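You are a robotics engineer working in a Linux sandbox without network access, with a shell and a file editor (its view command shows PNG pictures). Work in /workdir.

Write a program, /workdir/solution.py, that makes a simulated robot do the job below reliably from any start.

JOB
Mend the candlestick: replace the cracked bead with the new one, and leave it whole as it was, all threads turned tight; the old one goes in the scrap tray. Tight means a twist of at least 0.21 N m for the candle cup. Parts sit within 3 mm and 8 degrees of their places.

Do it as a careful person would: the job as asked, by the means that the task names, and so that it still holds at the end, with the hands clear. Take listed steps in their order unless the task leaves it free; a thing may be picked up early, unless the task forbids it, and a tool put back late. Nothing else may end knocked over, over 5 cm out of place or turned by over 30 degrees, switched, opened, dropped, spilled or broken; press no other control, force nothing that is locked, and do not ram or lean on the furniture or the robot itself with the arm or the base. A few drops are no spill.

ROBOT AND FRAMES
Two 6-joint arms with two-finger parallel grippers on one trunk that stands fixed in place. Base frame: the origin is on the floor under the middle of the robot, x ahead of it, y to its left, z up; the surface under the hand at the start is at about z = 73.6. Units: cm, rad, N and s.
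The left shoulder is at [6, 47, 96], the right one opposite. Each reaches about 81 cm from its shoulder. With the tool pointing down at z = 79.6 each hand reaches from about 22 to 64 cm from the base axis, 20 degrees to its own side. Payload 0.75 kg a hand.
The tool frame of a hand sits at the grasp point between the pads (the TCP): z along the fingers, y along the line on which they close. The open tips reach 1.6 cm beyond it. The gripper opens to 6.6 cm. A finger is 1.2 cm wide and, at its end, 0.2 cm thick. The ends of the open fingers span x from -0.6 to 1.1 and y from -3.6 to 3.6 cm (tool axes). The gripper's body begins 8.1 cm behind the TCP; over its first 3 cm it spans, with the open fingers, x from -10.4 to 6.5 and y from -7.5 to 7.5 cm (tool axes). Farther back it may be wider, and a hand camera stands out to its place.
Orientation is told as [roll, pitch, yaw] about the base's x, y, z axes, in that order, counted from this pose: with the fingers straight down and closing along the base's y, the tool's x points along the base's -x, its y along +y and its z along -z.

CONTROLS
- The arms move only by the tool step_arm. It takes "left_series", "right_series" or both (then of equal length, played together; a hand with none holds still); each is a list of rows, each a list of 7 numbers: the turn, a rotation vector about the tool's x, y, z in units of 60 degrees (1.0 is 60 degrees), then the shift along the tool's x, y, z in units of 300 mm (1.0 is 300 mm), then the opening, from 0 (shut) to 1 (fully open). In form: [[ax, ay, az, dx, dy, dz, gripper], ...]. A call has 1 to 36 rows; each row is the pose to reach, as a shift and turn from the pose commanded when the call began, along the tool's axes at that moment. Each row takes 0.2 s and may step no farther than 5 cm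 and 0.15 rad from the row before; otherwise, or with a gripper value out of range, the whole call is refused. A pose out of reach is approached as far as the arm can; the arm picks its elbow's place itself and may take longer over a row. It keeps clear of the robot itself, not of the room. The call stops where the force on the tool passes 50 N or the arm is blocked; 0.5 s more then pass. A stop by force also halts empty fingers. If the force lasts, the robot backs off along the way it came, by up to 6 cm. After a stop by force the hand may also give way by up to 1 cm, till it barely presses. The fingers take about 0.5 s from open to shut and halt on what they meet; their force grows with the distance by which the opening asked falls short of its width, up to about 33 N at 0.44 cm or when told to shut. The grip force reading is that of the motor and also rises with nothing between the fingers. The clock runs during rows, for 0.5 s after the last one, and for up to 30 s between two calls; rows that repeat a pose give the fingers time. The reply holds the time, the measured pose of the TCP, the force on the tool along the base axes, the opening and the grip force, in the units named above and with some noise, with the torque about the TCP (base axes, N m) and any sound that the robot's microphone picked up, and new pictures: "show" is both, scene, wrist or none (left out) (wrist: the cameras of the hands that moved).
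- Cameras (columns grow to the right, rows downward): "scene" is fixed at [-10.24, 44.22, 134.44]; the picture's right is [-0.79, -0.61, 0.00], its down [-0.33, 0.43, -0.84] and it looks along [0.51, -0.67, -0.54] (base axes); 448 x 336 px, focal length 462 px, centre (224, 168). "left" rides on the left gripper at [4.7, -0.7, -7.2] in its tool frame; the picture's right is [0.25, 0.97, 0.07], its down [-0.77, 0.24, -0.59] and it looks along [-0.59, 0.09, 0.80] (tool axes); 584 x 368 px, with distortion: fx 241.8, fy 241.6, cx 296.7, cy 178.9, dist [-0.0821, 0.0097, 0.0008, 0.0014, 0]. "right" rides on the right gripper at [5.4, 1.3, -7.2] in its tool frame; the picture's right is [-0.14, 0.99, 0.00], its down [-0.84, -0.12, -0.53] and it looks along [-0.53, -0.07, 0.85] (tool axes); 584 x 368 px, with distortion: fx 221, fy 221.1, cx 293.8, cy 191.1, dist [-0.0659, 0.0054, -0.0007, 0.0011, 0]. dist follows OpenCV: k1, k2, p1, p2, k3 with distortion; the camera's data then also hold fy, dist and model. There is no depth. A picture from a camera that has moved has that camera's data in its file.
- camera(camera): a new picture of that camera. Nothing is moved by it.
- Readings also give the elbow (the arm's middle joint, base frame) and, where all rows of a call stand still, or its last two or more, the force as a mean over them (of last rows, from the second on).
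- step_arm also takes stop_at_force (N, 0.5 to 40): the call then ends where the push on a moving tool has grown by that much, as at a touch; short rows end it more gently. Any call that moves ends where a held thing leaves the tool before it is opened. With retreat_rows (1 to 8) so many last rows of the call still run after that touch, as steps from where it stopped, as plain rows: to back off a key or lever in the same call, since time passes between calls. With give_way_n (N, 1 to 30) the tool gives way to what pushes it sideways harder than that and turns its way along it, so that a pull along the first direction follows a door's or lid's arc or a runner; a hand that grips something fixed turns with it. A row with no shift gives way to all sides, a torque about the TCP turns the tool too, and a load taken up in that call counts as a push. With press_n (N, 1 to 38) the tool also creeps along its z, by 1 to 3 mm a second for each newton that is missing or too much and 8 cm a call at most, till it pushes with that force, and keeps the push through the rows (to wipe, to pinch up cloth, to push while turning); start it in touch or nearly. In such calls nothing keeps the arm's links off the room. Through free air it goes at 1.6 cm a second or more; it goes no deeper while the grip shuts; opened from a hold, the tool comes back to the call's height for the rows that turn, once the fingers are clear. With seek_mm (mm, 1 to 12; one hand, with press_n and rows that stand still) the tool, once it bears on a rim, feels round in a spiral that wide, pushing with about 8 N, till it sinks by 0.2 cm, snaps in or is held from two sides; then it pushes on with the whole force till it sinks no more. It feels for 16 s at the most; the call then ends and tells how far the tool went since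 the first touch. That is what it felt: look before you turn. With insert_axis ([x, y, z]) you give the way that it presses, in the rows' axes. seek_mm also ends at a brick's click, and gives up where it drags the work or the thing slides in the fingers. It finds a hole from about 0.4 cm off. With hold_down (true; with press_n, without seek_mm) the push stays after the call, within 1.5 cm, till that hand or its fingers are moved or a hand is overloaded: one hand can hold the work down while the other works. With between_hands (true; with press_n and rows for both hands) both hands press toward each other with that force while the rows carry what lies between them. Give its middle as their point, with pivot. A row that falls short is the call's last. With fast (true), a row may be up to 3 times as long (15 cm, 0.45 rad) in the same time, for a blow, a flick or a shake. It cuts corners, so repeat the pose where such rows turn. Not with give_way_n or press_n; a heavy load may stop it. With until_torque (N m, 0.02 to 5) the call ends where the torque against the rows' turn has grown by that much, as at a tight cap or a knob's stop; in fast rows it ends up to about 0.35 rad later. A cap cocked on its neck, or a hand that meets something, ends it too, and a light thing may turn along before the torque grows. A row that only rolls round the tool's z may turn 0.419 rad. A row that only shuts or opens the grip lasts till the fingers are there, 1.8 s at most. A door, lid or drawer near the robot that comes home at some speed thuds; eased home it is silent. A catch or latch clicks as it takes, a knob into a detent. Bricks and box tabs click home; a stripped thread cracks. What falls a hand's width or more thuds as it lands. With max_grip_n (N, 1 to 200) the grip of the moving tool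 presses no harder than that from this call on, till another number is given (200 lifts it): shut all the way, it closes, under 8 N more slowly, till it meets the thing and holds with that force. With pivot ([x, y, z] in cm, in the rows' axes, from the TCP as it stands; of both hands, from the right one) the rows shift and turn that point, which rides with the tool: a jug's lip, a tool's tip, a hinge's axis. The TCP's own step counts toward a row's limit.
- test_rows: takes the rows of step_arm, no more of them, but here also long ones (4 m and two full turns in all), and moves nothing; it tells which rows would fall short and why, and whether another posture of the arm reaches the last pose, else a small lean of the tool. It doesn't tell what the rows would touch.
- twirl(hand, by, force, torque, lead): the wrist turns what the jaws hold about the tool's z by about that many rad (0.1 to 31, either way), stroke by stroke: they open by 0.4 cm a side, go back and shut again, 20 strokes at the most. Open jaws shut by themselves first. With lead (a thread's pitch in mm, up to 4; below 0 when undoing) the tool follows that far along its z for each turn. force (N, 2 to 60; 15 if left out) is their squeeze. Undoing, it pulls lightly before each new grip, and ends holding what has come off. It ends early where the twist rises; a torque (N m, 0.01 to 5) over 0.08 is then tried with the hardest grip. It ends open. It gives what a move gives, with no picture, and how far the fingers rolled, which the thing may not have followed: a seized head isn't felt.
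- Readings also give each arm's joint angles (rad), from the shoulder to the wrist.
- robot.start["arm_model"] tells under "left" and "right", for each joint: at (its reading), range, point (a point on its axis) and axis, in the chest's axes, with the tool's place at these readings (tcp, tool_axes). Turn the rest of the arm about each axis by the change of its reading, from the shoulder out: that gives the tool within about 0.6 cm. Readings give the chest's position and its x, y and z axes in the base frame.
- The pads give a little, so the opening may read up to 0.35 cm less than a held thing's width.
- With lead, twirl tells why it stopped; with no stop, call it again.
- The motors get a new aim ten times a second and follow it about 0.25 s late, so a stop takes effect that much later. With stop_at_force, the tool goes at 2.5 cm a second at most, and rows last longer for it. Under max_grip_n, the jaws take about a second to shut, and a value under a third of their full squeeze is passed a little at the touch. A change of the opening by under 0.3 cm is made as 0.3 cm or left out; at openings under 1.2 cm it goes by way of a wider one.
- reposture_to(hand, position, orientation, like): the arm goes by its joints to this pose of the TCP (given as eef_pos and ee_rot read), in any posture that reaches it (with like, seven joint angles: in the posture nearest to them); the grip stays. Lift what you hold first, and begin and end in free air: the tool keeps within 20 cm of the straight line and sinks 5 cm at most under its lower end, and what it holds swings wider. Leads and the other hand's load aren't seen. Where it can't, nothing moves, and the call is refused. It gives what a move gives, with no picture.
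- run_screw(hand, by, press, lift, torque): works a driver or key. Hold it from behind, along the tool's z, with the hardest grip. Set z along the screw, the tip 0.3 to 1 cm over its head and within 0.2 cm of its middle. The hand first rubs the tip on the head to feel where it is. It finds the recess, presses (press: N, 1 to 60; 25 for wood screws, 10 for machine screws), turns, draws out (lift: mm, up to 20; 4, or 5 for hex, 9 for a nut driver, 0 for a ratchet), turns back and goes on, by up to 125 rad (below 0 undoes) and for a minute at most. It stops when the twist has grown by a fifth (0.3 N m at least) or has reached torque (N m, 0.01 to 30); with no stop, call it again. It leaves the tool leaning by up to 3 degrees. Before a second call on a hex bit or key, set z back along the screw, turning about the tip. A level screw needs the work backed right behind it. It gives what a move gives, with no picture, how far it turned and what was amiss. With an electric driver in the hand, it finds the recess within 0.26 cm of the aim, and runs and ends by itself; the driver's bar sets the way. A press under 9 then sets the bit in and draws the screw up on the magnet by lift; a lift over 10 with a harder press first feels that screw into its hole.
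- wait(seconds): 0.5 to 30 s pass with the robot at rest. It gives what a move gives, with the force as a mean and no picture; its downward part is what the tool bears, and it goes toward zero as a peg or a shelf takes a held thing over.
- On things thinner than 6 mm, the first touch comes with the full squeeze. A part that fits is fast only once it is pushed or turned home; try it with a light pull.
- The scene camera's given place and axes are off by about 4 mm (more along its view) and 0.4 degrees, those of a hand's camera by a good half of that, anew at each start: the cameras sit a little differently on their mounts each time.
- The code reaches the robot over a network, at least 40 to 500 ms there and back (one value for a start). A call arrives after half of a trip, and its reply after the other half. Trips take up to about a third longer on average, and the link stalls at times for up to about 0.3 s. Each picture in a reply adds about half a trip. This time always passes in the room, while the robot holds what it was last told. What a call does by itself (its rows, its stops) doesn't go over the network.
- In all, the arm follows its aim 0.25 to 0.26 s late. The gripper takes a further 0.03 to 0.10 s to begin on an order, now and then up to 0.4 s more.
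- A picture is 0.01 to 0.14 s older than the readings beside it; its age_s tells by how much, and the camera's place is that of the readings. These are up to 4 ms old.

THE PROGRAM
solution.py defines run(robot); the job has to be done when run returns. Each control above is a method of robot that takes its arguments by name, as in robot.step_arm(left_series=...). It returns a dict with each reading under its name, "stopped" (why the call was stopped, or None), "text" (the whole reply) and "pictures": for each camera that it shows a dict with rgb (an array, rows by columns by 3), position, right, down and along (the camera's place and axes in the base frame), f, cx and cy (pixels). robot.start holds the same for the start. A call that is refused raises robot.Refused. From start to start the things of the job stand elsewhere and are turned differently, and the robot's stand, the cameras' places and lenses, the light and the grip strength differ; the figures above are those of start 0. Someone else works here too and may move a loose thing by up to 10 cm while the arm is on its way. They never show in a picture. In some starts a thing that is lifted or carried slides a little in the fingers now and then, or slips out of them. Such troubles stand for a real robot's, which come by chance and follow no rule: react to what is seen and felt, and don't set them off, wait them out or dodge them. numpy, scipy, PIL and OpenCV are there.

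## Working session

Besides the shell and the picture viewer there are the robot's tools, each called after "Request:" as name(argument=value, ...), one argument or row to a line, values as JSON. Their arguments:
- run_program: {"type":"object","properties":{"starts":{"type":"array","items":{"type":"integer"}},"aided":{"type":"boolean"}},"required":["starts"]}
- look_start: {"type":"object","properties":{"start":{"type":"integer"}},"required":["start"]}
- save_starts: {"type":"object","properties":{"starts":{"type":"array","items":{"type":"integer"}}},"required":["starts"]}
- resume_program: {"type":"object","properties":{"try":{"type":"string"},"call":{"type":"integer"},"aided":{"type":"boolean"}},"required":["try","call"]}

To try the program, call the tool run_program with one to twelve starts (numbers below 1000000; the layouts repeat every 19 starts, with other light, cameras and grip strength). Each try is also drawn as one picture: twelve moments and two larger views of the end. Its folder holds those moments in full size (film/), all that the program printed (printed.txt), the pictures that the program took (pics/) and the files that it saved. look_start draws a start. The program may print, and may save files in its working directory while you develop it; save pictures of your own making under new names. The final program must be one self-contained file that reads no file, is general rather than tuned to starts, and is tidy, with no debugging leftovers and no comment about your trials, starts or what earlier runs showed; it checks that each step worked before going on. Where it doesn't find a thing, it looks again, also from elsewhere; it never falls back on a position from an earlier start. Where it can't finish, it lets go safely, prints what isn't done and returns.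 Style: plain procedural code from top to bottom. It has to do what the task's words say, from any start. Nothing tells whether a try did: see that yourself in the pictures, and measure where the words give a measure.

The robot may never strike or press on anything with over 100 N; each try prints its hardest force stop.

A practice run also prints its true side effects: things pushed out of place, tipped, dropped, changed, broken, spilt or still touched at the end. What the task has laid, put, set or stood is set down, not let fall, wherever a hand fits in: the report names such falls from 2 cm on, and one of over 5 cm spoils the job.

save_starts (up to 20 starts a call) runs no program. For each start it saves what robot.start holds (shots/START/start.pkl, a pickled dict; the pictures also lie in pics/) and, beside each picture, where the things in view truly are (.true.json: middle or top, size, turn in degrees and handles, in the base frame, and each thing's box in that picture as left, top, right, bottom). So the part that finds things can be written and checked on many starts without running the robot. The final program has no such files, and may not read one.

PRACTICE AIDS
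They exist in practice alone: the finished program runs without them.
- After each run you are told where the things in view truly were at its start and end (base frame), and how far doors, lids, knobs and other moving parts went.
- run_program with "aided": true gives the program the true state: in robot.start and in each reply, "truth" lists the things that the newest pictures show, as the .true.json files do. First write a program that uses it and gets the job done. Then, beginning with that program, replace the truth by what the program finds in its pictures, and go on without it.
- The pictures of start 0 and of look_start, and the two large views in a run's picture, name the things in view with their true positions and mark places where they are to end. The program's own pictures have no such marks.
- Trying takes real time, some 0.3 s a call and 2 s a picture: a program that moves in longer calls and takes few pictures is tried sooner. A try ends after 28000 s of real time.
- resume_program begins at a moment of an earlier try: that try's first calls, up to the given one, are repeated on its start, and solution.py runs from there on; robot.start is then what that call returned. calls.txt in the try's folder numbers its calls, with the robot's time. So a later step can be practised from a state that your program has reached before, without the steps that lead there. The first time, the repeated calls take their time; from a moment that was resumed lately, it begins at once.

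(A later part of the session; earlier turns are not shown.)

Request:
run_program(
  starts=[2026,2034,2035,2036,2037,2038,2039,2040,2041,2042,2045,2050],
)

```text
start 2026: the program ran to its end; ended at 1005 s after 515 calls; force stops 0; side effects: none; picture: runs/043_start2026/film.png
truly, at the start (base frame, cm): candlestick foot middle [37.9, -8.4, 80.9], turned -120.0 degrees; brass spacer middle [37.9, -8.4, 77.7], turned -120.0 degrees; large blue bead middle [37.9, -8.4, 79.5], turned -120.0 degrees; new bead middle [36.2, 2.8, 75.9], turned -100.0 degrees; large blue bead middle [37.9, -8.4, 85.1], turned -120.0 degrees; candle cup middle [37.9, -8.4, 88.3], turned -120.0 degrees; cracked bead middle [37.9, -8.4, 82.3], turned -120.0 degrees; scrap tray top [37.6, -21.8, 74.8], turned -93.0 degrees; scrap tray middle [37.6, -21.8, 75.7], turned -93.0 degrees; label middle [35.3, 22.4, 78.6], turned -90.0 degrees; label feeder middle [41.5, 22.4, 78.4], turned -90.0 degrees; repair board middle [35.6, -11.0, 74.0], turned -86.0 degrees; candlestick leaflet middle [62.5, 0.6, 86.8], turned -92.0 degrees; mailer right lid wing middle [36.0, 39.5, 73.6], turned to 0.0 degrees (shut 90.0, open 0.0)
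truly, at the end (base frame, cm): candlestick foot middle [37.4, -8.4, 80.9], turned -123.0 degrees; brass spacer middle [37.4, -8.4, 77.7], turned -123.0 degrees; large blue bead middle [37.4, -8.4, 79.5], turned -123.0 degrees; new bead middle [37.4, -8.4, 82.3], turned -51.0 degrees; large blue bead middle [37.4, -8.4, 85.1], turned -124.0 degrees; candle cup middle [37.4, -8.4, 88.3], turned 138.0 degrees; cracked bead middle [37.5, -21.8, 76.3], turned -162.0 degrees; scrap tray top [37.6, -21.7, 74.8], turned -93.0 degrees; mailer right lid wing middle [36.0, 39.5, 73.6], turned to 0.0 degrees (shut 90.0, open 0.0); mailer lid middle [39.9, 48.4, 73.6], turned to -0.0 degrees (shut 90.0, open 0.0); mailer tuck flap middle [46.6, 45.4, 73.6], turned to -0.0 degrees (shut 90.0, open 0.0); mailer right back ear middle [28.4, 42.1, 73.6], turned to 0.0 degrees (shut 90.0, open 0.0); mailer back wall middle [32.9, 51.6, 73.6], turned to -0.0 degrees (shut 90.0, open 0.0); label middle [35.3, 22.4, 78.6], turned -90.0 degrees; mailer left lid wing middle [44.0, 57.2, 73.6], turned to 0.0 degrees (shut 90.0, open 0.0); label feeder middle [41.5, 22.4, 78.4], turned -90.0 degrees
truly, parts that move: mailer right lid wing turns from 90 (shut) to 0 (open) degrees: 0 at the start, 0 to 0 on the way, 0 at the end; mailer right inner wall turns from 90 (shut) to 0 (open) degrees: -0 at the start, -0 to -0 on the way, -0 at the end; mailer right back ear turns from 90 (shut) to 0 (open) degrees: 0 at the start, 0 to 0 on the way, 0 at the end; mailer lid turns from 90 (shut) to 0 (open) degrees: -0 at the start, -0 to -0 on the way, -0 at the end; mailer tuck flap turns from 90 (shut) to 0 (open) degrees: -0 at the start, -0 to -0 on the way, -0 at the end; mailer back wall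 turns from 90 (shut) to 0 (open) degrees: -0 at the start, -0 to -0 on the way, -0 at the end; mailer left lid wing turns from 90 (shut) to 0 (open) degrees: 0 at the start, 0 to 0 on the way, 0 at the end
The candlestick is mended.

start 2034: the program ran to its end; ended at 931 s after 462 calls; force stops 0; side effects: none; picture: runs/043_start2034/film.png
truly, at the start (base frame, cm): candlestick foot middle [40.7, 12.3, 81.9], turned -68.0 degrees; brass spacer middle [40.7, 12.3, 78.5], turned -68.0 degrees; large blue bead middle [40.7, 12.3, 80.4], turned -68.0 degrees; new bead middle [33.5, 22.7, 76.6], turned -58.0 degrees; large blue bead middle [40.7, 12.3, 86.3], turned -68.0 degrees; candle cup middle [40.7, 12.3, 89.7], turned -68.0 degrees; cracked bead middle [40.7, 12.3, 83.3], turned -68.0 degrees; scrap tray top [54.7, -0.9, 75.4], turned 131.0 degrees; label middle [25.3, 32.7, 79.3], turned -49.0 degrees; label feeder middle [30.0, 36.8, 79.1], turned -49.0 degrees; repair board middle [42.3, 8.7, 74.6], turned -49.0 degrees; scrap tray middle [54.7, -0.9, 76.2], turned 131.0 degrees; mailer tuck flap middle [19.5, 45.3, 74.3], turned to -0.0 degrees (shut 90.0, open 0.0)
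truly, at the end (base frame, cm): candlestick foot middle [40.8, 12.1, 81.9], turned -65.0 degrees; brass spacer middle [40.8, 12.2, 78.5], turned -65.0 degrees; large blue bead middle [40.9, 12.1, 80.4], turned -65.0 degrees; new bead middle [40.9, 12.2, 83.3], turned 28.0 degrees; large blue bead middle [40.8, 12.2, 86.3], turned -64.0 degrees; candle cup middle [40.8, 12.1, 89.7], turned -169.0 degrees; cracked bead middle [54.8, -1.5, 77.0], turned -63.0 degrees; scrap tray top [54.6, -1.0, 75.4], turned 131.0 degrees; label feeder middle [30.0, 36.8, 79.1], turned -49.0 degrees; label middle [25.3, 32.7, 79.3], turned -49.0 degrees; mailer tuck flap middle [19.5, 45.3, 74.3], turned to -0.0 degrees (shut 90.0, open 0.0); mailer lid middle [12.4, 47.5, 74.3], turned to -0.0 degrees (shut 90.0, open 0.0); mailer left lid wing middle [15.4, 56.8, 74.3], turned to 0.0 degrees (shut 90.0, open 0.0); mailer leaflet middle [33.2, 77.1, 87.5], turned -49.0 degrees; stock jar middle [63.7, 65.8, 79.8], turned -85.0 degrees
truly, parts that move: mailer tuck flap turns from 90 (shut) to 0 (open) degrees: -0 at the start, -0 to -0 on the way, -0 at the end; mailer lid turns from 90 (shut) to 0 (open) degrees: -0 at the start, -0 to -0 on the way, -0 at the end; mailer left lid wing turns from 90 (shut) to 0 (open) degrees: 0 at the start, 0 to 0 on the way, 0 at the end
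The candlestick is mended.

start 2035: the program ran to its end; ended at 1025 s after 496 calls; force stops 0; side effects: none; picture: runs/043_start2035/film.png
truly, at the start (base frame, cm): candlestick foot middle [36.8, -6.0, 81.3], turned -58.0 degrees; brass spacer middle [36.8, -6.0, 77.9], turned -58.0 degrees; large blue bead middle [36.8, -6.0, 79.8], turned -58.0 degrees; new bead middle [34.5, 3.5, 76.1], turned -80.0 degrees; large blue bead middle [36.8, -6.0, 85.6], turned -58.0 degrees; candle cup middle [36.8, -6.0, 88.9], turned -58.0 degrees; cracked bead middle [36.8, -6.0, 82.7], turned -58.0 degrees; scrap tray top [36.9, -26.2, 75.0], turned 121.0 degrees; label middle [34.2, 19.1, 78.8], turned -92.0 degrees; label feeder middle [40.4, 18.9, 78.6], turned -92.0 degrees; repair board middle [35.0, -11.7, 74.1], turned -89.0 degrees; scrap tray middle [36.9, -26.2, 75.9], turned 121.0 degrees; mailer right inner wall middle [28.0, 32.6, 73.8], turned to -0.0 degrees (shut 90.0, open 0.0); candlestick leaflet middle [67.4, -16.6, 87.0], turned -93.0 degrees; mailer right wall top middle [28.2, 35.5, 73.8], turned to -0.0 degrees (shut 90.0, open 0.0); mailer right back ear middle [36.1, 38.5, 73.8], turned to 0.0 degrees (shut 90.0, open 0.0)
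truly, at the end (base frame, cm): candlestick foot middle [37.0, -6.4, 81.3], turned -60.0 degrees; brass spacer middle [37.0, -6.4, 77.9], turned -60.0 degrees; large blue bead middle [37.0, -6.4, 79.8], turned -60.0 degrees; new bead middle [37.0, -6.5, 82.7], turned -32.0 degrees; large blue bead middle [37.0, -6.5, 85.6], turned -58.0 degrees; candle cup middle [37.0, -6.4, 88.9], turned 147.0 degrees; cracked bead middle [37.2, -26.0, 76.5], turned -72.0 degrees; scrap tray top [37.0, -26.1, 75.0], turned 121.0 degrees; mailer right back ear middle [36.1, 38.5, 73.8], turned to 0.0 degrees (shut 90.0, open 0.0); mailer right lid wing middle [44.2, 38.6, 73.8], turned to 0.0 degrees (shut 90.0, open 0.0); mailer back wall middle [37.2, 49.0, 73.8], turned to -0.0 degrees (shut 90.0, open 0.0); mailer lid middle [44.8, 48.4, 73.8], turned to -0.0 degrees (shut 90.0, open 0.0); mailer right outer wall middle [28.5, 38.4, 73.8], turned to -0.0 degrees (shut 90.0, open 0.0); mailer middle [29.4, 49.6, 73.8], turned -95.0 degrees; mailer right wall top middle [28.2, 35.5, 73.8], turned to -0.0 degrees (shut 90.0, open 0.0); scrap tray middle [37.0, -26.1, 75.9], turned 121.0 degrees
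truly, parts that move: mailer right inner wall turns from 90 (shut) to 0 (open) degrees: -0 at the start, -0 to -0 on the way, -0 at the end; mailer right wall top turns from 90 (shut) to 0 (open) degrees: -0 at the start, -0 to -0 on the way, -0 at the end; mailer right back ear turns from 90 (shut) to 0 (open) degrees: 0 at the start, 0 to 0 on the way, 0 at the end; mailer right outer wall turns from 90 (shut) to 0 (open) degrees: -0 at the start, -0 to -0 on the way, -0 at the end; mailer right lid wing turns from 90 (shut) to 0 (open) degrees: 0 at the start, 0 to 0 on the way, 0 at the end; mailer back wall turns from 90 (shut) to 0 (open) degrees: -0 at the start, -0 to -0 on the way, -0 at the end; mailer lid turns from 90 (shut) to 0 (open) degrees: -0 at the start, -0 to -0 on the way, -0 at the end; mailer right front ear turns from 90 (shut) to 0 (open) degrees: -0 at the start, -0 to -0 on the way, -0 at the end
The candlestick is mended.

start 2036: the program ran to its end; ended at 1049 s after 506 calls; force stops 0; side effects: none; picture: runs/043_start2036/film.png
truly, at the start (base frame, cm): candlestick foot middle [38.5, -13.0, 80.7], turned -88.0 degrees; brass spacer middle [38.5, -13.0, 77.5], turned -88.0 degrees; large blue bead middle [38.5, -13.0, 79.3], turned -88.0 degrees; new bead middle [34.7, 4.0, 75.8], turned -70.0 degrees; large blue bead middle [38.5, -13.0, 84.9], turned -88.0 degrees; candle cup middle [38.5, -13.0, 88.0], turned -88.0 degrees; cracked bead middle [38.5, -13.0, 82.1], turned -88.0 degrees; scrap tray top [51.6, -7.0, 74.7], turned 49.0 degrees; label middle [42.1, 23.6, 78.5], turned -87.0 degrees; repair board middle [40.1, -9.4, 73.9], turned -83.0 degrees; label feeder middle [48.3, 23.9, 78.4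], turned -87.0 degrees; scrap tray middle [51.6, -7.0, 75.6], turned 49.0 degrees; mailer right inner wall middle [32.3, 34.0, 73.6], turned to -0.0 degrees (shut 90.0, open 0.0)
truly, at the end (base frame, cm): candlestick foot middle [38.8, -12.9, 80.7], turned -88.0 degrees; brass spacer middle [38.8, -12.8, 77.5], turned -88.0 degrees; large blue bead middle [38.8, -12.9, 79.3], turned -88.0 degrees; new bead middle [38.8, -12.8, 82.1], turned -115.0 degrees; large blue bead middle [38.8, -12.9, 84.8], turned -75.0 degrees; candle cup middle [38.8, -12.9, 88.0], turned 70.0 degrees; cracked bead middle [51.8, -7.0, 76.2], turned -121.0 degrees; scrap tray top [51.7, -6.9, 74.7], turned 49.0 degrees; label middle [42.1, 23.6, 78.5], turned -87.0 degrees; label feeder middle [48.3, 23.9, 78.4], turned -87.0 degrees; repair board middle [40.2, -9.4, 73.9], turned -83.0 degrees
truly, parts that move: mailer right inner wall turns from 90 (shut) to 0 (open) degrees: -0 at the start, -0 to -0 on the way, -0 at the end; mailer right wall top turns from 90 (shut) to 0 (open) degrees: -0 at the start, -0 to -0 on the way, -0 at the end; mailer right back ear turns from 90 (shut) to 0 (open) degrees: 0 at the start, 0 to 0 on the way, 0 at the end; mailer right outer wall turns from 90 (shut) to 0 (open) degrees: -0 at the start, -0 to -0 on the way, -0 at the end; mailer right lid wing turns from 90 (shut) to 0 (open) degrees: 0 at the start, 0 to 0 on the way, 0 at the end; mailer back wall turns from 90 (shut) to 0 (open) degrees: -0 at the start, -0 to -0 on the way, -0 at the end; mailer front wall turns from 90 (shut) to 0 (open) degrees: 0 at the start, 0 to 0 on the way, 0 at the end; mailer right front ear turns from 90 (shut) to 0 (open) degrees: -0 at the start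, -0 to -0 on the way, -0 at the end
Trying to screw the cup on tight: the cup isn't where it lay.
The candlestick is mended.

start 2037: the program ran to its end; ended at 1210 s after 561 calls; force stops 0; side effects: none; picture: runs/043_start2037/film.png
truly, at the start (base frame, cm): candlestick foot middle [41.7, -1.6, 80.4], turned -61.0 degrees; brass spacer middle [41.7, -1.6, 77.2], turned -61.0 degrees; large blue bead middle [41.7, -1.6, 79.0], turned -61.0 degrees; new bead middle [43.9, 6.6, 75.4], turned -81.0 degrees; large blue bead middle [41.7, -1.6, 84.6], turned -61.0 degrees; candle cup middle [41.7, -1.6, 87.8], turned -61.0 degrees; cracked bead middle [41.7, -1.6, 81.8], turned -61.0 degrees; scrap tray top [48.4, -18.0, 74.3], turned -155.0 degrees; label middle [43.3, 22.8, 78.1], turned -88.0 degrees; scrap tray middle [48.4, -18.0, 75.1], turned -155.0 degrees; repair board middle [44.8, -7.4, 73.5], turned -93.0 degrees; label feeder middle [49.5, 22.9, 78.0], turned -88.0 degrees; mailer right front ear middle [40.3, 40.5, 73.2], turned to -0.0 degrees (shut 90.0, open 0.0); candlestick leaflet middle [71.6, -0.3, 86.3], turned -86.0 degrees
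truly, at the end (base frame, cm): candlestick foot middle [40.3, -3.6, 80.4], turned -48.0 degrees; brass spacer middle [40.2, -3.6, 77.2], turned -48.0 degrees; large blue bead middle [40.2, -3.6, 79.0], turned -48.0 degrees; new bead middle [40.2, -3.6, 81.8], turned -33.0 degrees; large blue bead middle [40.2, -3.6, 84.6], turned -50.0 degrees; candle cup middle [40.3, -3.6, 87.8], turned 56.0 degrees; cracked bead middle [48.6, -17.9, 75.8], turned -8.0 degrees; scrap tray top [48.4, -17.9, 74.3], turned -155.0 degrees; label middle [43.3, 22.8, 78.1], turned -88.0 degrees; label feeder middle [49.5, 22.9, 78.0], turned -88.0 degrees; scrap tray middle [48.4, -17.9, 75.1], turned -155.0 degrees
truly, parts that move: mailer right front ear turns from 90 (shut) to 0 (open) degrees: -0 at the start, -0 to -0 on the way, -0 at the end; mailer right inner wall turns from 90 (shut) to 0 (open) degrees: -0 at the start, -0 to -0 on the way, -0 at the end; mailer right outer wall turns from 90 (shut) to 0 (open) degrees: -0 at the start, -0 to -0 on the way, -0 at the end; mailer front wall turns from 90 (shut) to 0 (open) degrees: 0 at the start, 0 to 0 on the way, 0 at the end; mailer right wall top turns from 90 (shut) to 0 (open) degrees: -0 at the start, -0 to -0 on the way, -0 at the end; mailer right back ear turns from 90 (shut) to 0 (open) degrees: 0 at the start, 0 to 0 on the way, 0 at the end; mailer back wall turns from 90 (shut) to 0 (open) degrees: -0 at the start, -0 to -0 on the way, -0 at the end; mailer right lid wing turns from 90 (shut) to 0 (open) degrees: 0 at the start, 0 to 0 on the way, 0 at the end
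The candlestick is mended.

start 2038: the program ran to its end; ended at 1230 s after 469 calls; force stops 0; side effects: none; picture: runs/043_start2038/film.png
truly, at the start (base frame, cm): candlestick foot middle [39.5, -8.2, 80.8], turned -66.0 degrees; brass spacer middle [39.5, -8.2, 77.6], turned -66.0 degrees; large blue bead middle [39.5, -8.2, 79.4], turned -66.0 degrees; new bead middle [33.1, 4.0, 75.9], turned -80.0 degrees; large blue bead middle [39.5, -8.2, 84.9], turned -66.0 degrees; candle cup middle [39.5, -8.2, 88.1], turned -66.0 degrees; cracked bead middle [39.5, -8.2, 82.2], turned -66.0 degrees; scrap tray top [36.9, -28.8, 74.8], turned -11.0 degrees; scrap tray middle [36.9, -28.8, 75.7], turned -11.0 degrees; label middle [34.5, 22.8, 78.6], turned -86.0 degrees; repair board middle [33.1, -11.0, 74.0], turned -89.0 degrees; label feeder middle [40.7, 23.2, 78.5], turned -86.0 degrees; candlestick leaflet middle [67.2, -14.4, 86.8], turned -89.0 degrees
truly, at the end (base frame, cm): candlestick foot middle [40.1, -8.2, 80.8], turned -62.0 degrees; brass spacer middle [40.0, -8.2, 77.6], turned -62.0 degrees; large blue bead middle [40.0, -8.2, 79.4], turned -62.0 degrees; new bead middle [40.1, -8.3, 82.2], turned -38.0 degrees; large blue bead middle [40.1, -8.2, 84.9], turned -61.0 degrees; candle cup middle [40.1, -8.2, 88.1], turned 154.0 degrees; cracked bead middle [37.2, -28.8, 76.3], turned -46.0 degrees; scrap tray top [36.7, -28.7, 74.8], turned -11.0 degrees; mailer right wall top middle [35.2, 41.3, 73.7], turned to -0.0 degrees (shut 90.0, open 0.0); mailer right outer wall middle [33.9, 44.0, 73.7], turned to -0.0 degrees (shut 90.0, open 0.0); mailer right inner wall middle [36.4, 38.8, 73.7], turned to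 -0.0 degrees (shut 90.0, open 0.0); mailer right back ear middle [40.5, 48.0, 73.7], turned to 0.0 degrees (shut 90.0, open 0.0); scrap tray middle [36.7, -28.7, 75.7], turned -11.0 degrees; mailer right front ear middle [26.7, 41.3, 73.7], turned to -0.0 degrees (shut 90.0, open 0.0); label middle [34.5, 22.8, 78.6], turned -86.0 degrees; mailer right lid wing middle [47.3, 52.2, 73.7], turned to 0.0 degrees (shut 90.0, open 0.0)
truly, parts that move: mailer right inner wall turns from 90 (shut) to 0 (open) degrees: -0 at the start, -0 to -0 on the way, -0 at the end; mailer right front ear turns from 90 (shut) to 0 (open) degrees: -0 at the start, -0 to -0 on the way, -0 at the end; mailer right wall top turns from 90 (shut) to 0 (open) degrees: -0 at the start, -0 to -0 on the way, -0 at the end; mailer right outer wall turns from 90 (shut) to 0 (open) degrees: -0 at the start, -0 to -0 on the way, -0 at the end; mailer right back ear turns from 90 (shut) to 0 (open) degrees: 0 at the start, 0 to 0 on the way, 0 at the end; mailer right lid wing turns from 90 (shut) to 0 (open) degrees: 0 at the start, 0 to 0 on the way, 0 at the end
The candlestick is mended.

start 2039: the program ran to its end; ended at 990 s after 478 calls; force stops 0; side effects: none; picture: runs/043_start2039/film.png
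truly, at the start (base frame, cm): candlestick foot middle [47.3, 8.2, 81.1], turned -43.0 degrees; brass spacer middle [47.3, 8.2, 77.8], turned -43.0 degrees; large blue bead middle [47.3, 8.2, 79.6], turned -43.0 degrees; new bead middle [45.9, 18.9, 75.9], turned -54.0 degrees; large blue bead middle [47.3, 8.2, 85.5], turned -43.0 degrees; candle cup middle [47.3, 8.2, 88.8], turned -43.0 degrees; cracked bead middle [47.3, 8.2, 82.5], turned -43.0 degrees; scrap tray top [59.2, 16.6, 74.8], turned 1.0 degrees; label middle [30.2, 37.3, 78.7], turned -51.0 degrees; label feeder middle [35.0, 41.2, 78.6], turned -51.0 degrees; scrap tray middle [59.2, 16.6, 75.7], turned 1.0 degrees; repair board middle [55.1, 5.6, 74.0], turned -59.0 degrees; mailer right lid wing middle [28.7, 50.6, 73.7], turned to 0.0 degrees (shut 90.0, open 0.0); mailer right inner wall middle [13.3, 42.9, 73.7], turned to -0.0 degrees (shut 90.0, open 0.0); mailer right back ear middle [20.7, 49.6, 73.7], turned to 0.0 degrees (shut 90.0, open 0.0); mailer right wall top middle [13.2, 45.7, 73.7], turned to -0.0 degrees (shut 90.0, open 0.0)
truly, at the end (base frame, cm): candlestick foot middle [48.3, 7.7, 81.1], turned -87.0 degrees; brass spacer middle [48.4, 7.7, 77.8], turned -87.0 degrees; large blue bead middle [48.4, 7.7, 79.6], turned -88.0 degrees; new bead middle [48.4, 7.7, 82.5], turned 36.0 degrees; large blue bead middle [48.3, 7.7, 85.5], turned 154.0 degrees; candle cup middle [48.3, 7.7, 88.8], turned -14.0 degrees; cracked bead middle [59.5, 16.3, 76.3], turned -23.0 degrees; scrap tray top [59.3, 16.5, 74.8], turned 1.0 degrees; label feeder middle [35.0, 41.2, 78.6], turned -51.0 degrees; scrap tray middle [59.3, 16.5, 75.7], turned 1.0 degrees
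truly, parts that move: mailer right lid wing turns from 90 (shut) to 0 (open) degrees: 0 at the start, 0 to 0 on the way, 0 at the end; mailer right inner wall turns from 90 (shut) to 0 (open) degrees: -0 at the start, -0 to -0 on the way, -0 at the end; mailer right back ear turns from 90 (shut) to 0 (open) degrees: 0 at the start, 0 to 0 on the way, 0 at the end; mailer right wall top turns from 90 (shut) to 0 (open) degrees: -0 at the start, -0 to -0 on the way, -0 at the end; mailer tuck flap turns from 90 (shut) to 0 (open) degrees: -0 at the start, -0 to -0 on the way, -0 at the end; mailer lid turns from 90 (shut) to 0 (open) degrees: -0 at the start, -0 to -0 on the way, -0 at the end; mailer back wall turns from 90 (shut) to 0 (open) degrees: -0 at the start, -0 to -0 on the way, -0 at the end; mailer right outer wall turns from 90 (shut) to 0 (open) degrees: -0 at the start, -0 to -0 on the way, -0 at the end
The candlestick is mended.

start 2040: the program ran to its end; ended at 959 s after 468 calls; force stops 0; side effects: none; picture: runs/043_start2040/film.png
truly, at the start (base frame, cm): candlestick foot middle [36.0, -12.9, 82.0], turned -59.0 degrees; brass spacer middle [36.0, -12.9, 78.9], turned -59.0 degrees; large blue bead middle [36.0, -12.9, 80.6], turned -59.0 degrees; new bead middle [32.2, 3.4, 77.1], turned -81.0 degrees; large blue bead middle [36.0, -12.9, 86.2], turned -59.0 degrees; candle cup middle [36.0, -12.9, 89.3], turned -59.0 degrees; cracked bead middle [36.0, -12.9, 83.4], turned -59.0 degrees; scrap tray top [36.9, -26.5, 76.0], turned 159.0 degrees; repair board middle [33.7, -11.5, 75.2], turned -87.0 degrees; label middle [33.8, 25.8, 79.9], turned -86.0 degrees; scrap tray middle [36.9, -26.5, 77.0],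 turned 159.0 degrees; label feeder middle [40.0, 26.3, 79.8], turned -86.0 degrees; candlestick leaflet middle [66.3, -0.4, 88.1], turned -82.0 degrees
truly, at the end (base frame, cm): candlestick foot middle [36.3, -12.3, 82.0], turned -63.0 degrees; brass spacer middle [36.3, -12.3, 78.9], turned -63.0 degrees; large blue bead middle [36.2, -12.3, 80.6], turned -63.0 degrees; new bead middle [36.2, -12.3, 83.4], turned -41.0 degrees; large blue bead middle [36.3, -12.3, 86.2], turned -62.0 degrees; candle cup middle [36.3, -12.3, 89.3], turned -80.0 degrees; cracked bead middle [37.3, -26.3, 77.5], turned -70.0 degrees; scrap tray top [37.0, -26.4, 76.0], turned 159.0 degrees; label middle [33.8, 25.8, 79.9], turned -86.0 degrees; label feeder middle [40.0, 26.3, 79.8], turned -86.0 degrees; scrap tray middle [37.0, -26.4, 77.0], turned 159.0 degrees; repair board middle [33.8, -11.5, 75.2], turned -87.0 degrees
truly, parts that move: mailer right lid wing turns from 90 (shut) to 0 (open) degrees: 0 at the start, 0 to 0 on the way, 0 at the end; mailer tuck flap turns from 90 (shut) to 0 (open) degrees: -0 at the start, -0 to -0 on the way, -0 at the end; mailer right inner wall turns from 90 (shut) to 0 (open) degrees: -0 at the start, -0 to -0 on the way, -0 at the end; mailer right wall top turns from 90 (shut) to 0 (open) degrees: -0 at the start, -0 to -0 on the way, -0 at the end; mailer right outer wall turns from 90 (shut) to 0 (open) degrees: -0 at the start, -0 to -0 on the way, -0 at the end; mailer right back ear turns from 90 (shut) to 0 (open) degrees: 0 at the start, 0 to 0 on the way, 0 at the end; mailer right front ear turns from 90 (shut) to 0 (open) degrees: -0 at the start, -0 to -0 on the way, -0 at the end; mailer front wall turns from 90 (shut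) to 0 (open) degrees: 0 at the start, 0 to 0 on the way, 0 at the end
The candlestick is mended.

start 2041: the program ran to its end; ended at 1447 s after 683 calls; force stops 1, the hardest at 50 N; side effects: none; picture: runs/043_start2041/film.png
truly, at the start (base frame, cm): candlestick foot middle [42.0, -0.8, 81.2], turned -69.0 degrees; brass spacer middle [42.0, -0.8, 77.8], turned -69.0 degrees; large blue bead middle [42.0, -0.8, 79.6], turned -69.0 degrees; new bead middle [36.7, 8.3, 75.9], turned -37.0 degrees; large blue bead middle [42.0, -0.8, 85.6], turned -69.0 degrees; candle cup middle [42.0, -0.8, 88.9], turned -69.0 degrees; cracked bead middle [42.0, -0.8, 82.6], turned -69.0 degrees; scrap tray top [57.6, 4.6, 74.7], turned -61.0 degrees; label middle [28.0, 24.3, 78.5], turned -45.0 degrees; label feeder middle [32.4, 28.7, 78.4], turned -45.0 degrees; mailer right inner wall middle [18.0, 23.1, 73.6], turned to -0.0 degrees (shut 90.0, open 0.0); repair board middle [49.7, -1.5, 73.9], turned -40.0 degrees; mailer right wall top middle [16.1, 25.2, 73.6], turned to -0.0 degrees (shut 90.0, open 0.0); mailer right outer wall middle [14.1, 27.4, 73.6], turned to -0.0 degrees (shut 90.0, open 0.0); mailer right back ear middle [19.2, 33.1, 73.6], turned to 0.0 degrees (shut 90.0, open 0.0); scrap tray middle [57.6, 4.6, 75.6], turned -61.0 degrees
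truly, at the end (base frame, cm): candlestick foot middle [40.7, -1.8, 81.2], turned -79.0 degrees; brass spacer middle [40.8, -1.8, 77.8], turned -79.0 degrees; large blue bead middle [40.8, -1.8, 79.6], turned -79.0 degrees; new bead middle [40.7, -1.7, 82.6], turned -29.0 degrees; large blue bead middle [40.7, -1.8, 85.6], turned 41.0 degrees; candle cup middle [40.7, -1.8, 88.9], turned 144.0 degrees; cracked bead middle [57.8, 4.8, 76.3], turned 113.0 degrees; scrap tray top [57.7, 4.7, 74.7], turned -61.0 degrees; label feeder middle [32.4, 28.7, 78.4], turned -45.0 degrees; label middle [28.0, 24.3, 78.5], turned -45.0 degrees; mailer right lid wing middle [24.6, 39.1, 73.6], turned to 0.0 degrees (shut 90.0, open 0.0); mailer tuck flap middle [23.3, 51.2, 73.6], turned to -0.0 degrees (shut 90.0, open 0.0); mailer leaflet middle [32.4, 69.2, 86.7], turned -45.0 degrees; mailer lid middle [17.9, 46.2, 73.6], turned to -0.0 degrees (shut 90.0, open 0.0); mailer right back ear middle [19.2, 33.1, 73.6], turned to 0.0 degrees (shut 90.0, open 0.0); candlestick leaflet middle [64.9, 27.5, 86.7], turned -46.0 degrees
truly, parts that move: mailer right inner wall turns from 90 (shut) to 0 (open) degrees: -0 at the start, -0 to -0 on the way, -0 at the end; mailer right wall top turns from 90 (shut) to 0 (open) degrees: -0 at the start, -0 to -0 on the way, -0 at the end; mailer right outer wall turns from 90 (shut) to 0 (open) degrees: -0 at the start, -0 to -0 on the way, -0 at the end; mailer right back ear turns from 90 (shut) to 0 (open) degrees: 0 at the start, 0 to 0 on the way, 0 at the end; mailer right lid wing turns from 90 (shut) to 0 (open) degrees: 0 at the start, 0 to 0 on the way, 0 at the end; mailer tuck flap turns from 90 (shut) to 0 (open) degrees: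 -0 at the start, -0 to -0 on the way, -0 at the end; mailer lid turns from 90 (shut) to 0 (open) degrees: -0 at the start, -0 to -0 on the way, -0 at the end; mailer right front ear turns from 90 (shut) to 0 (open) degrees: -0 at the start, -0 to -0 on the way, -0 at the end
Trying to put the cracked bead in the tray: the cracked bead isn't where it lay.
Trying to screw the cup on tight: stopped in row 7 (right hand): the force on the tool passed its limit at 50 N (the readings are from after the stop); the commanded pose is now the measured one.
The candlestick is mended.

start 2042: the program ran to its end; ended at 1261 s after 607 calls; force stops 0; side effects: none; picture: runs/043_start2042/film.png
truly, at the start (base frame, cm): candlestick foot middle [47.6, 8.5, 82.2], turned -27.0 degrees; brass spacer middle [47.6, 8.5, 78.9], turned -27.0 degrees; large blue bead middle [47.6, 8.5, 80.7], turned -27.0 degrees; new bead middle [40.1, 16.0, 77.2], turned -58.0 degrees; large blue bead middle [47.6, 8.5, 86.4], turned -27.0 degrees; candle cup middle [47.6, 8.5, 89.6], turned -27.0 degrees; cracked bead middle [47.6, 8.5, 83.6], turned -27.0 degrees; scrap tray top [52.1, -6.9, 76.0], turned 48.0 degrees; label middle [28.4, 29.8, 79.8], turned -50.0 degrees; scrap tray middle [52.1, -6.9, 76.9], turned 48.0 degrees; label feeder middle [33.2, 33.8, 79.7], turned -50.0 degrees; repair board middle [46.9, 3.1, 75.2], turned -54.0 degrees; mailer right inner wall middle [26.1, 39.4, 74.9], turned to -0.0 degrees (shut 90.0, open 0.0); mailer right front ear middle [16.6, 36.1, 74.9], turned to -0.0 degrees (shut 90.0, open 0.0); mailer right wall top middle [23.6, 40.8, 74.9], turned to -0.0 degrees (shut 90.0, open 0.0); mailer right outer wall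 middle [21.1, 42.3, 74.9], turned to -0.0 degrees (shut 90.0, open 0.0)
truly, at the end (base frame, cm): candlestick foot middle [47.6, 8.7, 82.2], turned -28.0 degrees; brass spacer middle [47.7, 8.6, 78.9], turned -29.0 degrees; large blue bead middle [47.7, 8.6, 80.7], turned -29.0 degrees; new bead middle [47.7, 8.6, 83.5], turned -151.0 degrees; large blue bead middle [47.6, 8.6, 86.4], turned 150.0 degrees; candle cup middle [47.6, 8.7, 89.6], turned -98.0 degrees; cracked bead middle [52.4, -6.9, 77.6], turned -50.0 degrees; scrap tray top [52.2, -7.0, 76.0], turned 47.0 degrees; label feeder middle [33.2, 33.8, 79.7], turned -50.0 degrees; label middle [28.4, 29.8, 79.8], turned -50.0 degrees; mailer right inner wall middle [26.1, 39.4, 74.9], turned to -0.0 degrees (shut 90.0, open 0.0); mailer right wall top middle [23.6, 40.8, 74.9], turned to -0.0 degrees (shut 90.0, open 0.0); mailer right back ear middle [24.3, 49.3, 74.9], turned to 0.0 degrees (shut 90.0, open 0.0); mailer right outer wall middle [21.1, 42.3, 74.9], turned to -0.0 degrees (shut 90.0, open 0.0); mailer right lid wing middle [27.7, 56.6, 74.9], turned to 0.0 degrees (shut 90.0, open 0.0); mailer right front ear middle [16.6, 36.1, 74.9], turned to -0.0 degrees (shut 90.0, open 0.0)
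truly, parts that move: mailer right inner wall turns from 90 (shut) to 0 (open) degrees: -0 at the start, -0 to -0 on the way, -0 at the end; mailer right front ear turns from 90 (shut) to 0 (open) degrees: -0 at the start, -0 to -0 on the way, -0 at the end; mailer right wall top turns from 90 (shut) to 0 (open) degrees: -0 at the start, -0 to -0 on the way, -0 at the end; mailer right outer wall turns from 90 (shut) to 0 (open) degrees: -0 at the start, -0 to -0 on the way, -0 at the end; mailer right back ear turns from 90 (shut) to 0 (open) degrees: 0 at the start, 0 to 0 on the way, 0 at the end; mailer right lid wing turns from 90 (shut) to 0 (open) degrees: 0 at the start, 0 to 0 on the way, 0 at the end
Trying to take off the cracked bead: the cracked bead slipped out of the fingers.
Trying to put the cracked bead in the tray: the cracked bead isn't where it lay.
The candlestick is mended.

start 2045: the program ran to its end; ended at 1050 s after 523 calls; force stops 0; side effects: none; picture: runs/043_start2045/film.png
truly, at the start (base frame, cm): candlestick foot middle [37.9, -8.3, 80.9], turned -120.0 degrees; brass spacer middle [37.9, -8.3, 77.7], turned -120.0 degrees; large blue bead middle [37.9, -8.3, 79.5], turned -120.0 degrees; new bead middle [36.2, 2.8, 75.9], turned -100.0 degrees; large blue bead middle [37.9, -8.3, 85.1], turned -120.0 degrees; candle cup middle [37.9, -8.3, 88.3], turned -120.0 degrees; cracked bead middle [37.9, -8.3, 82.3], turned -120.0 degrees; scrap tray top [37.6, -21.7, 74.8], turned -93.0 degrees; label middle [35.3, 22.4, 78.6], turned -90.0 degrees; label feeder middle [41.5, 22.4, 78.4], turned -90.0 degrees; repair board middle [35.6, -11.0, 74.0], turned -86.0 degrees; scrap tray middle [37.6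, -21.7, 75.7], turned -93.0 degrees; candlestick leaflet middle [62.5, 0.6, 86.8], turned -92.0 degrees; mailer right lid wing middle [36.0, 39.5, 73.6], turned to 0.0 degrees (shut 90.0, open 0.0); mailer right back ear middle [28.4, 42.1, 73.6], turned to 0.0 degrees (shut 90.0, open 0.0); mailer right inner wall middle [18.7, 39.3, 73.6], turned to -0.0 degrees (shut 90.0, open 0.0)
truly, at the end (base frame, cm): candlestick foot middle [38.1, -8.2, 80.9], turned -120.0 degrees; brass spacer middle [38.1, -8.2, 77.7], turned -121.0 degrees; large blue bead middle [38.1, -8.2, 79.5], turned -121.0 degrees; new bead middle [38.1, -8.2, 82.3], turned -50.0 degrees; large blue bead middle [38.1, -8.2, 85.1], turned -107.0 degrees; candle cup middle [38.1, -8.2, 88.3], turned 148.0 degrees; cracked bead middle [37.5, -21.6, 76.3], turned -162.0 degrees; scrap tray top [37.6, -21.6, 74.8], turned -93.0 degrees; mailer right lid wing middle [36.0, 39.5, 73.6], turned to 0.0 degrees (shut 90.0, open 0.0); mailer lid middle [39.9, 48.4, 73.6], turned to -0.0 degrees (shut 90.0, open 0.0); mailer right back ear middle [28.4, 42.1, 73.6], turned to 0.0 degrees (shut 90.0, open 0.0); mailer tuck flap middle [46.6, 45.4, 73.6], turned to -0.0 degrees (shut 90.0, open 0.0); mailer back wall middle [32.9, 51.6, 73.6], turned to -0.0 degrees (shut 90.0, open 0.0); label middle [35.3, 22.4, 78.6], turned -90.0 degrees; label feeder middle [41.5, 22.4, 78.4], turned -90.0 degrees; mailer left lid wing middle [44.0, 57.2, 73.6], turned to 0.0 degrees (shut 90.0, open 0.0)
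truly, parts that move: mailer right lid wing turns from 90 (shut) to 0 (open) degrees: 0 at the start, 0 to 0 on the way, 0 at the end; mailer right back ear turns from 90 (shut) to 0 (open) degrees: 0 at the start, 0 to 0 on the way, 0 at the end; mailer right inner wall turns from 90 (shut) to 0 (open) degrees: -0 at the start, -0 to -0 on the way, -0 at the end; mailer lid turns from 90 (shut) to 0 (open) degrees: -0 at the start, -0 to -0 on the way, -0 at the end; mailer tuck flap turns from 90 (shut) to 0 (open) degrees: -0 at the start, -0 to -0 on the way, -0 at the end; mailer back wall turns from 90 (shut) to 0 (open) degrees: -0 at the start, -0 to -0 on the way, -0 at the end; mailer left lid wing turns from 90 (shut) to 0 (open) degrees: 0 at the start, 0 to 0 on the way, 0 at the end; mailer right outer wall turns from 90 (shut) to 0 (open) degrees: -0 at the start, -0 to -0 on the way, -0 at the end
Trying to thread the blue bead: the blue bead isn't where it lay.
The candlestick is mended.

start 2050: the program ran to its end; ended at 1143 s after 543 calls; force stops 0; side effects: none; picture: runs/043_start2050/film.png
truly, at the start (base frame, cm): candlestick foot middle [44.5, -7.2, 81.7], turned -118.0 degrees; brass spacer middle [44.5, -7.2, 78.6], turned -118.0 degrees; large blue bead middle [44.5, -7.2, 80.3], turned -118.0 degrees; new bead middle [42.3, 5.6, 76.8], turned -87.0 degrees; large blue bead middle [44.5, -7.2, 85.9], turned -118.0 degrees; candle cup middle [44.5, -7.2, 89.0], turned -118.0 degrees; cracked bead middle [44.5, -7.2, 83.1], turned -118.0 degrees; scrap tray top [51.5, -22.4, 75.7], turned 15.0 degrees; repair board middle [43.0, -9.4, 74.9], turned -76.0 degrees; scrap tray middle [51.5, -22.4, 76.7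], turned 15.0 degrees; label middle [40.5, 27.7, 79.6], turned -86.0 degrees; label feeder middle [46.7, 28.1, 79.4], turned -86.0 degrees
truly, at the end (base frame, cm): candlestick foot middle [44.5, -6.9, 81.7], turned 161.0 degrees; brass spacer middle [44.5, -6.9, 78.6], turned 161.0 degrees; large blue bead middle [44.5, -6.9, 80.3], turned 161.0 degrees; new bead middle [44.5, -7.0, 83.1], turned -150.0 degrees; large blue bead middle [44.5, -7.0, 85.9], turned 160.0 degrees; candle cup middle [44.5, -6.9, 89.0], turned -69.0 degrees; cracked bead middle [51.4, -22.4, 77.2], turned -74.0 degrees; scrap tray top [51.5, -22.2, 75.7], turned 15.0 degrees; label middle [40.5, 27.7, 79.6], turned -86.0 degrees; mailer back wall middle [42.3, 52.6, 74.6], turned to -0.0 degrees (shut 90.0, open 0.0); label feeder middle [46.7, 28.1, 79.4], turned -86.0 degrees; mailer lid middle [48.3, 47.7, 74.6], turned to -0.0 degrees (shut 90.0, open 0.0); mailer middle [36.3, 57.5, 74.6], turned -129.0 degrees; mailer tuck flap middle [54.0, 43.1, 74.6], turned to -0.0 degrees (shut 90.0, open 0.0); mailer left lid wing middle [54.5, 55.2, 74.6], turned to 0.0 degrees (shut 90.0, open 0.0); mailer left back ear middle [48.8, 60.9, 74.6], turned to 0.0 degrees (shut 90.0, open 0.0)
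truly, parts that move: mailer right lid wing turns from 90 (shut) to 0 (open) degrees: 0 at the start, 0 to 0 on the way, 0 at the end; mailer right back ear turns from 90 (shut) to 0 (open) degrees: 0 at the start, 0 to 0 on the way, 0 at the end; mailer right inner wall turns from 90 (shut) to 0 (open) degrees: -0 at the start, -0 to -0 on the way, -0 at the end; mailer tuck flap turns from 90 (shut) to 0 (open) degrees: -0 at the start, -0 to -0 on the way, -0 at the end; mailer right outer wall turns from 90 (shut) to 0 (open) degrees: -0 at the start, -0 to -0 on the way, -0 at the end; mailer back wall turns from 90 (shut) to 0 (open) degrees: -0 at the start, -0 to -0 on the way, -0 at the end; mailer lid turns from 90 (shut) to 0 (open) degrees: -0 at the start, -0 to -0 on the way, -0 at the end; mailer right wall top turns from 90 (shut) to 0 (open) degrees: -0 at the start, -0 to -0 on the way, -0 at the end
Trying to screw the cup on tight: the cup isn't where it lay.
The candlestick is mended.
```

```bash
cd /workdir && python3 - <<'E'
for s in (2039,2041,2050,2037):
    L=[l.split() for l in open(f'runs/043_start{s}/calls.txt') if l[0].isdigit()]
    n=len(L);out=[]
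    for i in range(max(1,n-(230 if s==2041 else 125)),n):
        d=float(L[i][1])-float(L[i-1][1])
        out.append((f'[{L[i][0]}]' if int(L[i][0])%10==0 or d>4 else '')+f'{d:.1f}'+(' '+' '.join(L[i][3:]) if L[i][3:]!=['step_arm'] else ''))
    print(s,' '.join(out));print()
E
sed -n 389,548p solution.py
```

```text
2039 1.5 0.8 1.9 0.8 2.1 3.0 [360]4.3 0.8 2.5 0.8 1.7 0.8 1.8 0.8 1.9 1.6 [370]1.6 1.7 1.2 1.8 4.0 1.4 2.1 0.8 2.1 0.9 [380]2.3 0.8 2.5 0.8 1.3 1.5 1.4 1.4 1.2 1.8 [390]2.0 0.9 1.5 1.2 1.8 1.2 1.2 1.2 1.3 [399]7.8 [400]1.2 1.8 3.4 0.8 1.3 1.8 [406]7.9 1.2 1.8 3.4 [410]0.8 1.9 [412]7.8 1.3 1.8 3.4 0.8 1.3 1.3 1.2 [420]1.8 1.2 1.2 1.2 1.3 1.2 [426]7.8 1.2 1.8 3.6 [430]0.8 1.3 2.0 1.2 1.3 1.2 [436]7.8 1.2 1.8 3.4 [440]0.8 1.7 1.3 1.4 1.3 1.8 1.2 1.3 1.2 1.2 [450]1.2 1.2 1.2 1.3 [454]8.1 1.2 1.8 2.4 0.9 1.9 [460]1.2 1.2 1.2 1.2 1.2 1.2 1.1 1.0 1.0 1.0 [470]1.0 1.0 1.3 1.8 [474]4.4 1.4 2.6 0.9 3.5

2041 [454]4.3 2.2 0.7 2.1 [458]7.2 2.2 [460]0.7 2.5 3.2 2.4 0.7 2.3 0.8 3.2 0.8 1.4 [470]0.8 1.2 1.2 1.2 1.8 0.7 2.1 3.2 3.2 0.7 [480]2.7 0.8 1.8 0.8 1.3 0.7 1.7 0.8 1.6 0.8 [490]1.6 0.8 3.1 2.0 1.6 1.1 2.6 [497]6.0 2.0 0.8 [500]1.6 0.8 2.6 0.8 [504]4.3 2.2 0.7 2.1 [508]7.2 0.8 [510]2.3 2.4 0.7 2.3 0.8 3.0 0.8 1.4 0.8 1.3 [520]1.1 1.2 1.8 0.8 2.1 [525]7.6 1.8 0.8 2.3 0.8 [530]3.2 2.4 1.8 1.2 2.6 3.8 2.5 [537]5.0 0.8 2.7 [540]0.7 [541]4.3 2.2 0.8 2.0 [545]7.2 0.8 2.4 2.4 0.8 [550]2.2 0.8 3.3 0.7 1.5 0.7 1.9 0.8 2.0 1.4 [560]1.2 3.0 [562]5.4 0.7 2.7 0.8 1.9 0.7 1.7 0.8 [570]1.7 0.8 1.9 1.2 2.6 3.8 1.4 1.9 0.8 2.1 [580]0.8 2.4 0.8 2.5 0.7 1.3 1.2 1.8 2.0 0.8 [590]1.5 1.1 1.8 1.2 1.1 1.2 1.2 1.2 1.1 1.2 [600]1.2 [601]7.7 1.2 2.2 3.4 0.8 1.4 1.2 1.2 1.1 [610]2.0 1.2 1.2 1.2 1.1 1.2 1.2 [617]7.8 1.1 1.8 [620]3.4 0.8 1.2 1.8 1.2 [625]7.7 1.2 1.8 3.5 0.8 [630]1.5 1.7 1.2 1.2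 [634]7.7 1.2 1.8 3.4 0.7 1.3 [640]1.2 1.7 1.2 1.2 1.1 1.2 1.2 1.2 [648]7.7 1.2 [650]2.2 3.4 0.8 2.0 1.2 1.1 1.2 [657]6.3 1.2 1.8 [660]1.6 0.7 1.3 1.2 1.8 1.1 1.2 1.2 1.1 1.2 [670]1.0 1.0 0.9 1.0 1.0 1.0 0.9 1.2 1.8 [679]4.3 [680]1.4 2.6 0.8 3.6

2050 2.1 [420]7.7 2.2 0.8 2.2 2.2 2.5 0.8 2.3 0.8 3.1 [430]0.8 1.5 0.9 2.1 0.8 2.1 3.1 3.3 0.8 2.6 [440]0.8 1.9 0.8 1.8 0.8 2.0 1.6 1.6 1.2 1.9 [450]4.0 1.7 2.1 0.8 2.1 0.9 2.7 0.8 2.5 0.9 [460]1.5 1.2 1.6 2.2 0.9 1.3 1.2 1.8 1.3 1.2 [470]1.2 [471]7.8 1.3 1.8 3.4 0.8 1.4 1.2 1.2 2.0 [480]7.8 1.2 1.9 3.4 0.8 1.4 1.8 1.2 1.3 1.2 [490]8.0 1.2 1.8 3.5 0.8 1.3 1.4 1.8 1.3 1.2 [500]1.2 [501]7.8 1.3 1.8 3.6 0.8 1.3 1.9 1.2 1.2 [510]7.8 1.2 1.9 3.6 0.8 1.3 1.9 1.2 1.2 1.2 [520]1.2 1.2 1.2 1.3 2.6 1.2 1.8 1.1 0.8 1.9 [530]1.2 1.3 1.2 1.0 1.0 1.0 1.0 1.3 1.6 [539]4.4 [540]1.7 2.8 0.8 3.6

2037 0.9 2.1 0.9 [440]2.2 3.1 [442]4.6 0.9 2.6 0.9 1.9 0.9 1.8 0.9 [450]1.9 0.9 1.8 1.7 1.3 1.9 4.0 1.7 2.1 0.9 [460]2.2 0.9 2.9 0.9 2.8 0.9 1.5 1.3 1.9 2.1 [470]0.9 1.5 1.3 1.9 1.3 1.3 1.3 1.3 1.4 1.2 [480]1.3 1.3 [482]7.9 1.3 2.0 3.5 0.8 1.7 1.3 1.3 [490]1.9 1.3 1.3 1.3 1.3 1.3 1.4 1.3 [498]7.9 1.3 [500]1.9 3.5 0.9 1.7 1.9 1.3 1.3 1.3 [508]7.9 1.3 [510]1.9 3.5 0.9 1.4 1.9 1.3 1.4 1.3 1.3 1.3 [520]1.3 1.3 1.3 [523]7.9 1.3 1.9 3.6 0.8 1.7 1.3 [530]2.1 1.3 [532]7.9 1.3 1.9 3.5 0.9 1.7 1.9 1.3 [540]1.3 1.3 1.9 1.3 1.9 1.3 0.9 2.1 1.3 1.3 [550]1.3 1.3 1.1 1.1 1.1 1.3 1.9 [557]4.5 1.7 3.1 [560]0.9 3.9

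# ---------------------------------------------------------------- motion

def angles(hand):
    return joints(world["reply"], hand) + arms[hand]["offset"]


def pose(hand):
    return forward(hand, angles(hand))


def push(hand):
    """How hard the hand presses down, from the shoulder's torque alone, which leaves out the other joints' friction."""
    lever = forward(hand, angles(hand), True)[2][:, 1]
    reply = world["reply"]
    return (lever[:3] @ reply[hand + "_contact_force"] + 100 * lever[3:] @ reply[hand + "_torque"]) / lever[2]


def twist(hand):
    """The torque against a clockwise turn of the wrist."""
    return -forward(hand, joints(world["reply"], hand))[1][:, 2] @ world["reply"][hand + "_torque"]


def distance(hand, point):
    return norm(point[..., :2] - arms[hand]["points"][1][:2])


def nearer(point):
    return min(HANDS, key=lambda hand: distance(hand, point))


def outward(hand, point):
    """Level unit vector from the hand's shoulder toward the point."""
    return unit((point - arms[hand]["points"][1]) * [1, 1, 0])


def stance(hand, point, spin=0.0, lean=0.0):
    """Tool axes over a point: fingers down, spun from the arm's plane, then leaning camera down (degrees)."""
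    out = outward(hand, point)
    upright = turn(UP * np.arctan2(out[1], out[0])) @ TOOL_DOWN
    return upright @ turn(np.radians([0, 0, spin])) @ turn(np.radians([0, -lean, 0]))


def turning(swing):
    """The most that this change of the joints turns the tool."""
    return np.abs(swing[[0, 3, 5]]).sum() + abs(swing[[1, 2, 4]].sum())


def play(hand, rows, aim, **options):
    """Play rows that end at these joint aims, and check that the load is still between the fingers."""
    arm = arms[hand]
    rows = np.c_[rows, np.full(len(rows), arm["grip"])].tolist()
    reply = world["reply"] = world["robot"].step_arm(**{hand + "_series": rows}, **options)
    arm["aim"] = aim
    if reply["stopped"] or "out of reach" in reply["text"]:
        arm.update(aim=joints(reply, hand), lead=LEAD)
    if arm["load"] and reply[hand + "_width"] < 2.0:
        name, arm["load"] = arm["load"]["name"], None
        world["loose"][name] = part(name, resting(name, pose(hand)[0]))
        raise RuntimeError(f"the {name} slipped out of the fingers")
    require(not reply["stopped"] or "until_torque" in options, reply["stopped"])
    return reply


def send(hand, aims):
    """Pass through a list of joint aims, with more put in where they lie far apart."""
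    path = []
    for start, end in zip([arms[hand]["aim"]] + aims, aims):
        path += list(np.linspace(start, end, int(turning(end - start) / 0.14) + 2)[1:])
    for first in range(0, len(path), 36):
        batch = path[first:first + 36]
        tcp, tool = forward(hand, arms[hand]["aim"])
        rows = [np.r_[rotvec(tool.T @ axes) / np.radians(60), tool.T @ (at - tcp) / 30]
                for at, axes in (forward(hand, aim) for aim in batch)]
        play(hand, rows, batch[-1])


def hold_still(hand, rows, **options):
    return play(hand, np.zeros((rows, 6)), arms[hand]["aim"], **options)


def set_grip(hand, opening):
    arms[hand]["grip"] = min(opening / OPENING, 1.0)
    return hold_still(hand, 5)[hand + "_width"]


def roll(hand, angle, step=0.3, **options):
    """Turn the wrist alone; above 0 is clockwise seen from above."""
    count = min(int(abs(angle) / step) + 1, 36)
    rows = np.outer(np.arange(1, count + 1) / count, [0, 0, angle / np.radians(60), 0, 0, 0])
    return play(hand, rows, arms[hand]["aim"] + [0, 0, 0, 0, 0, arms[hand]["sense"] * angle], **options)


def move(hand, tcp, tool, step=2.5):
    """Go along a line, `step` cm a row. Each joint's aim leads by what that joint has been lagging in that direction;
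    the shoulder sticks most and sits out small moves."""
    arm, start = arms[hand], angles(hand)
    end = inverse(hand, tcp, tool, start, False)
    at, axes = forward(hand, end)
    shoulder = norm(at - tcp) > 0.02 or norm(rotvec(tool @ axes.T)) > 0.012
    end = inverse(hand, tcp, tool, start, shoulder)
    here, there, swing = forward(hand, start)[0], forward(hand, end)[0], end - start
    count = int(max(norm(there - here) / step, turning(swing) / 0.1)) + 1
    aims, way, turned = [], np.zeros(6), start
    for share in np.arange(count + 1) / count:
        q = start + max(share, 0.5 / count) * swing
        q = inverse(hand, here + max(share, 0.5 / count) * (there - here), forward(hand, q)[1], q, shoulder)
        moving = np.abs(q - turned) > [0.0005, 0.002, 0.002, 0.004, 0.0015, 0.004]
        way, turned = np.where(moving, np.sign(q - turned), way), np.where(moving, q, turned)
        led = q - arm["offset"] + np.where(way > 0, arm["lead"][1], arm["lead"][0])
        aims.append(np.where(way, led, np.clip(arm["aim"], *(q - arm["offset"] + arm["lead"]))))
    send(hand, aims + aims[-1:])
    if abs(push(hand)) < 6:
        short = np.clip(end - angles(hand), -0.015, 0.015) * np.abs(way)
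        arm["lead"] = np.sort(arm["lead"] + short * (0.25 + np.outer([-0.12, 0.12], way)), axis=0)


def settle(hand, tcp, tool):
    """Correct until the tool rests close to the pose."""
    for _ in range(4):
        at, axes = pose(hand)
        if norm((tcp - at)[:2]) < 0.12 and abs(tcp[2] - at[2]) < 0.25 and norm(rotvec(tool @ axes.T)) < 0.025:
            break
        move(hand, tcp, tool, 0.5)
    require(norm(tcp - pose(hand)[0]) < 0.9, "the hand doesn't get to its place")


def rise(hand, height, step=0.2):
    """Lift straight up by at least about this height; slowly, since the tool swerves at speed."""
    tcp, tool = pose(hand)
    for _ in range(3):
        move(hand, tcp + height * UP, tool, step)
        if pose(hand)[0][2] > tcp[2] + height - 0.5:
            break


def cross_to(hand, tcp, tool):
    """Go up, across above everything on the bench, and down to the pose."""
    level = world["bench"] + world["height"]
    at, axes = pose(hand)
    if norm((tcp - at)[:2]) > 2 or norm(rotvec(tool @ axes.T)) > 0.2:
        if at[2] < level - 1.5:
            move(hand, np.r_[at[:2], level], axes, 1.5)
        if tcp[2] < level - 1.5:
            move(hand, np.r_[tcp[:2], level], tool)
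    move(hand, tcp, tool, 2.5 if tcp[2] >= level - 1.5 else 1.2)


def park(hand):
    if not arms[hand]["parked"]:
        place = np.r_[arms[hand]["points"][1][:2] * [1, 0.9] + [32, 0], world["bench"] + 29]
        cross_to(hand, place, stance(hand, place))
        arms[hand]["parked"] = True


def travel(hand, tcp, tool):
    """Go to the pose, with the other hand out of the way."""
    park(HANDS[hand == "left"])
    arms[hand]["parked"] = False
    cross_to(hand, tcp, tool)
```

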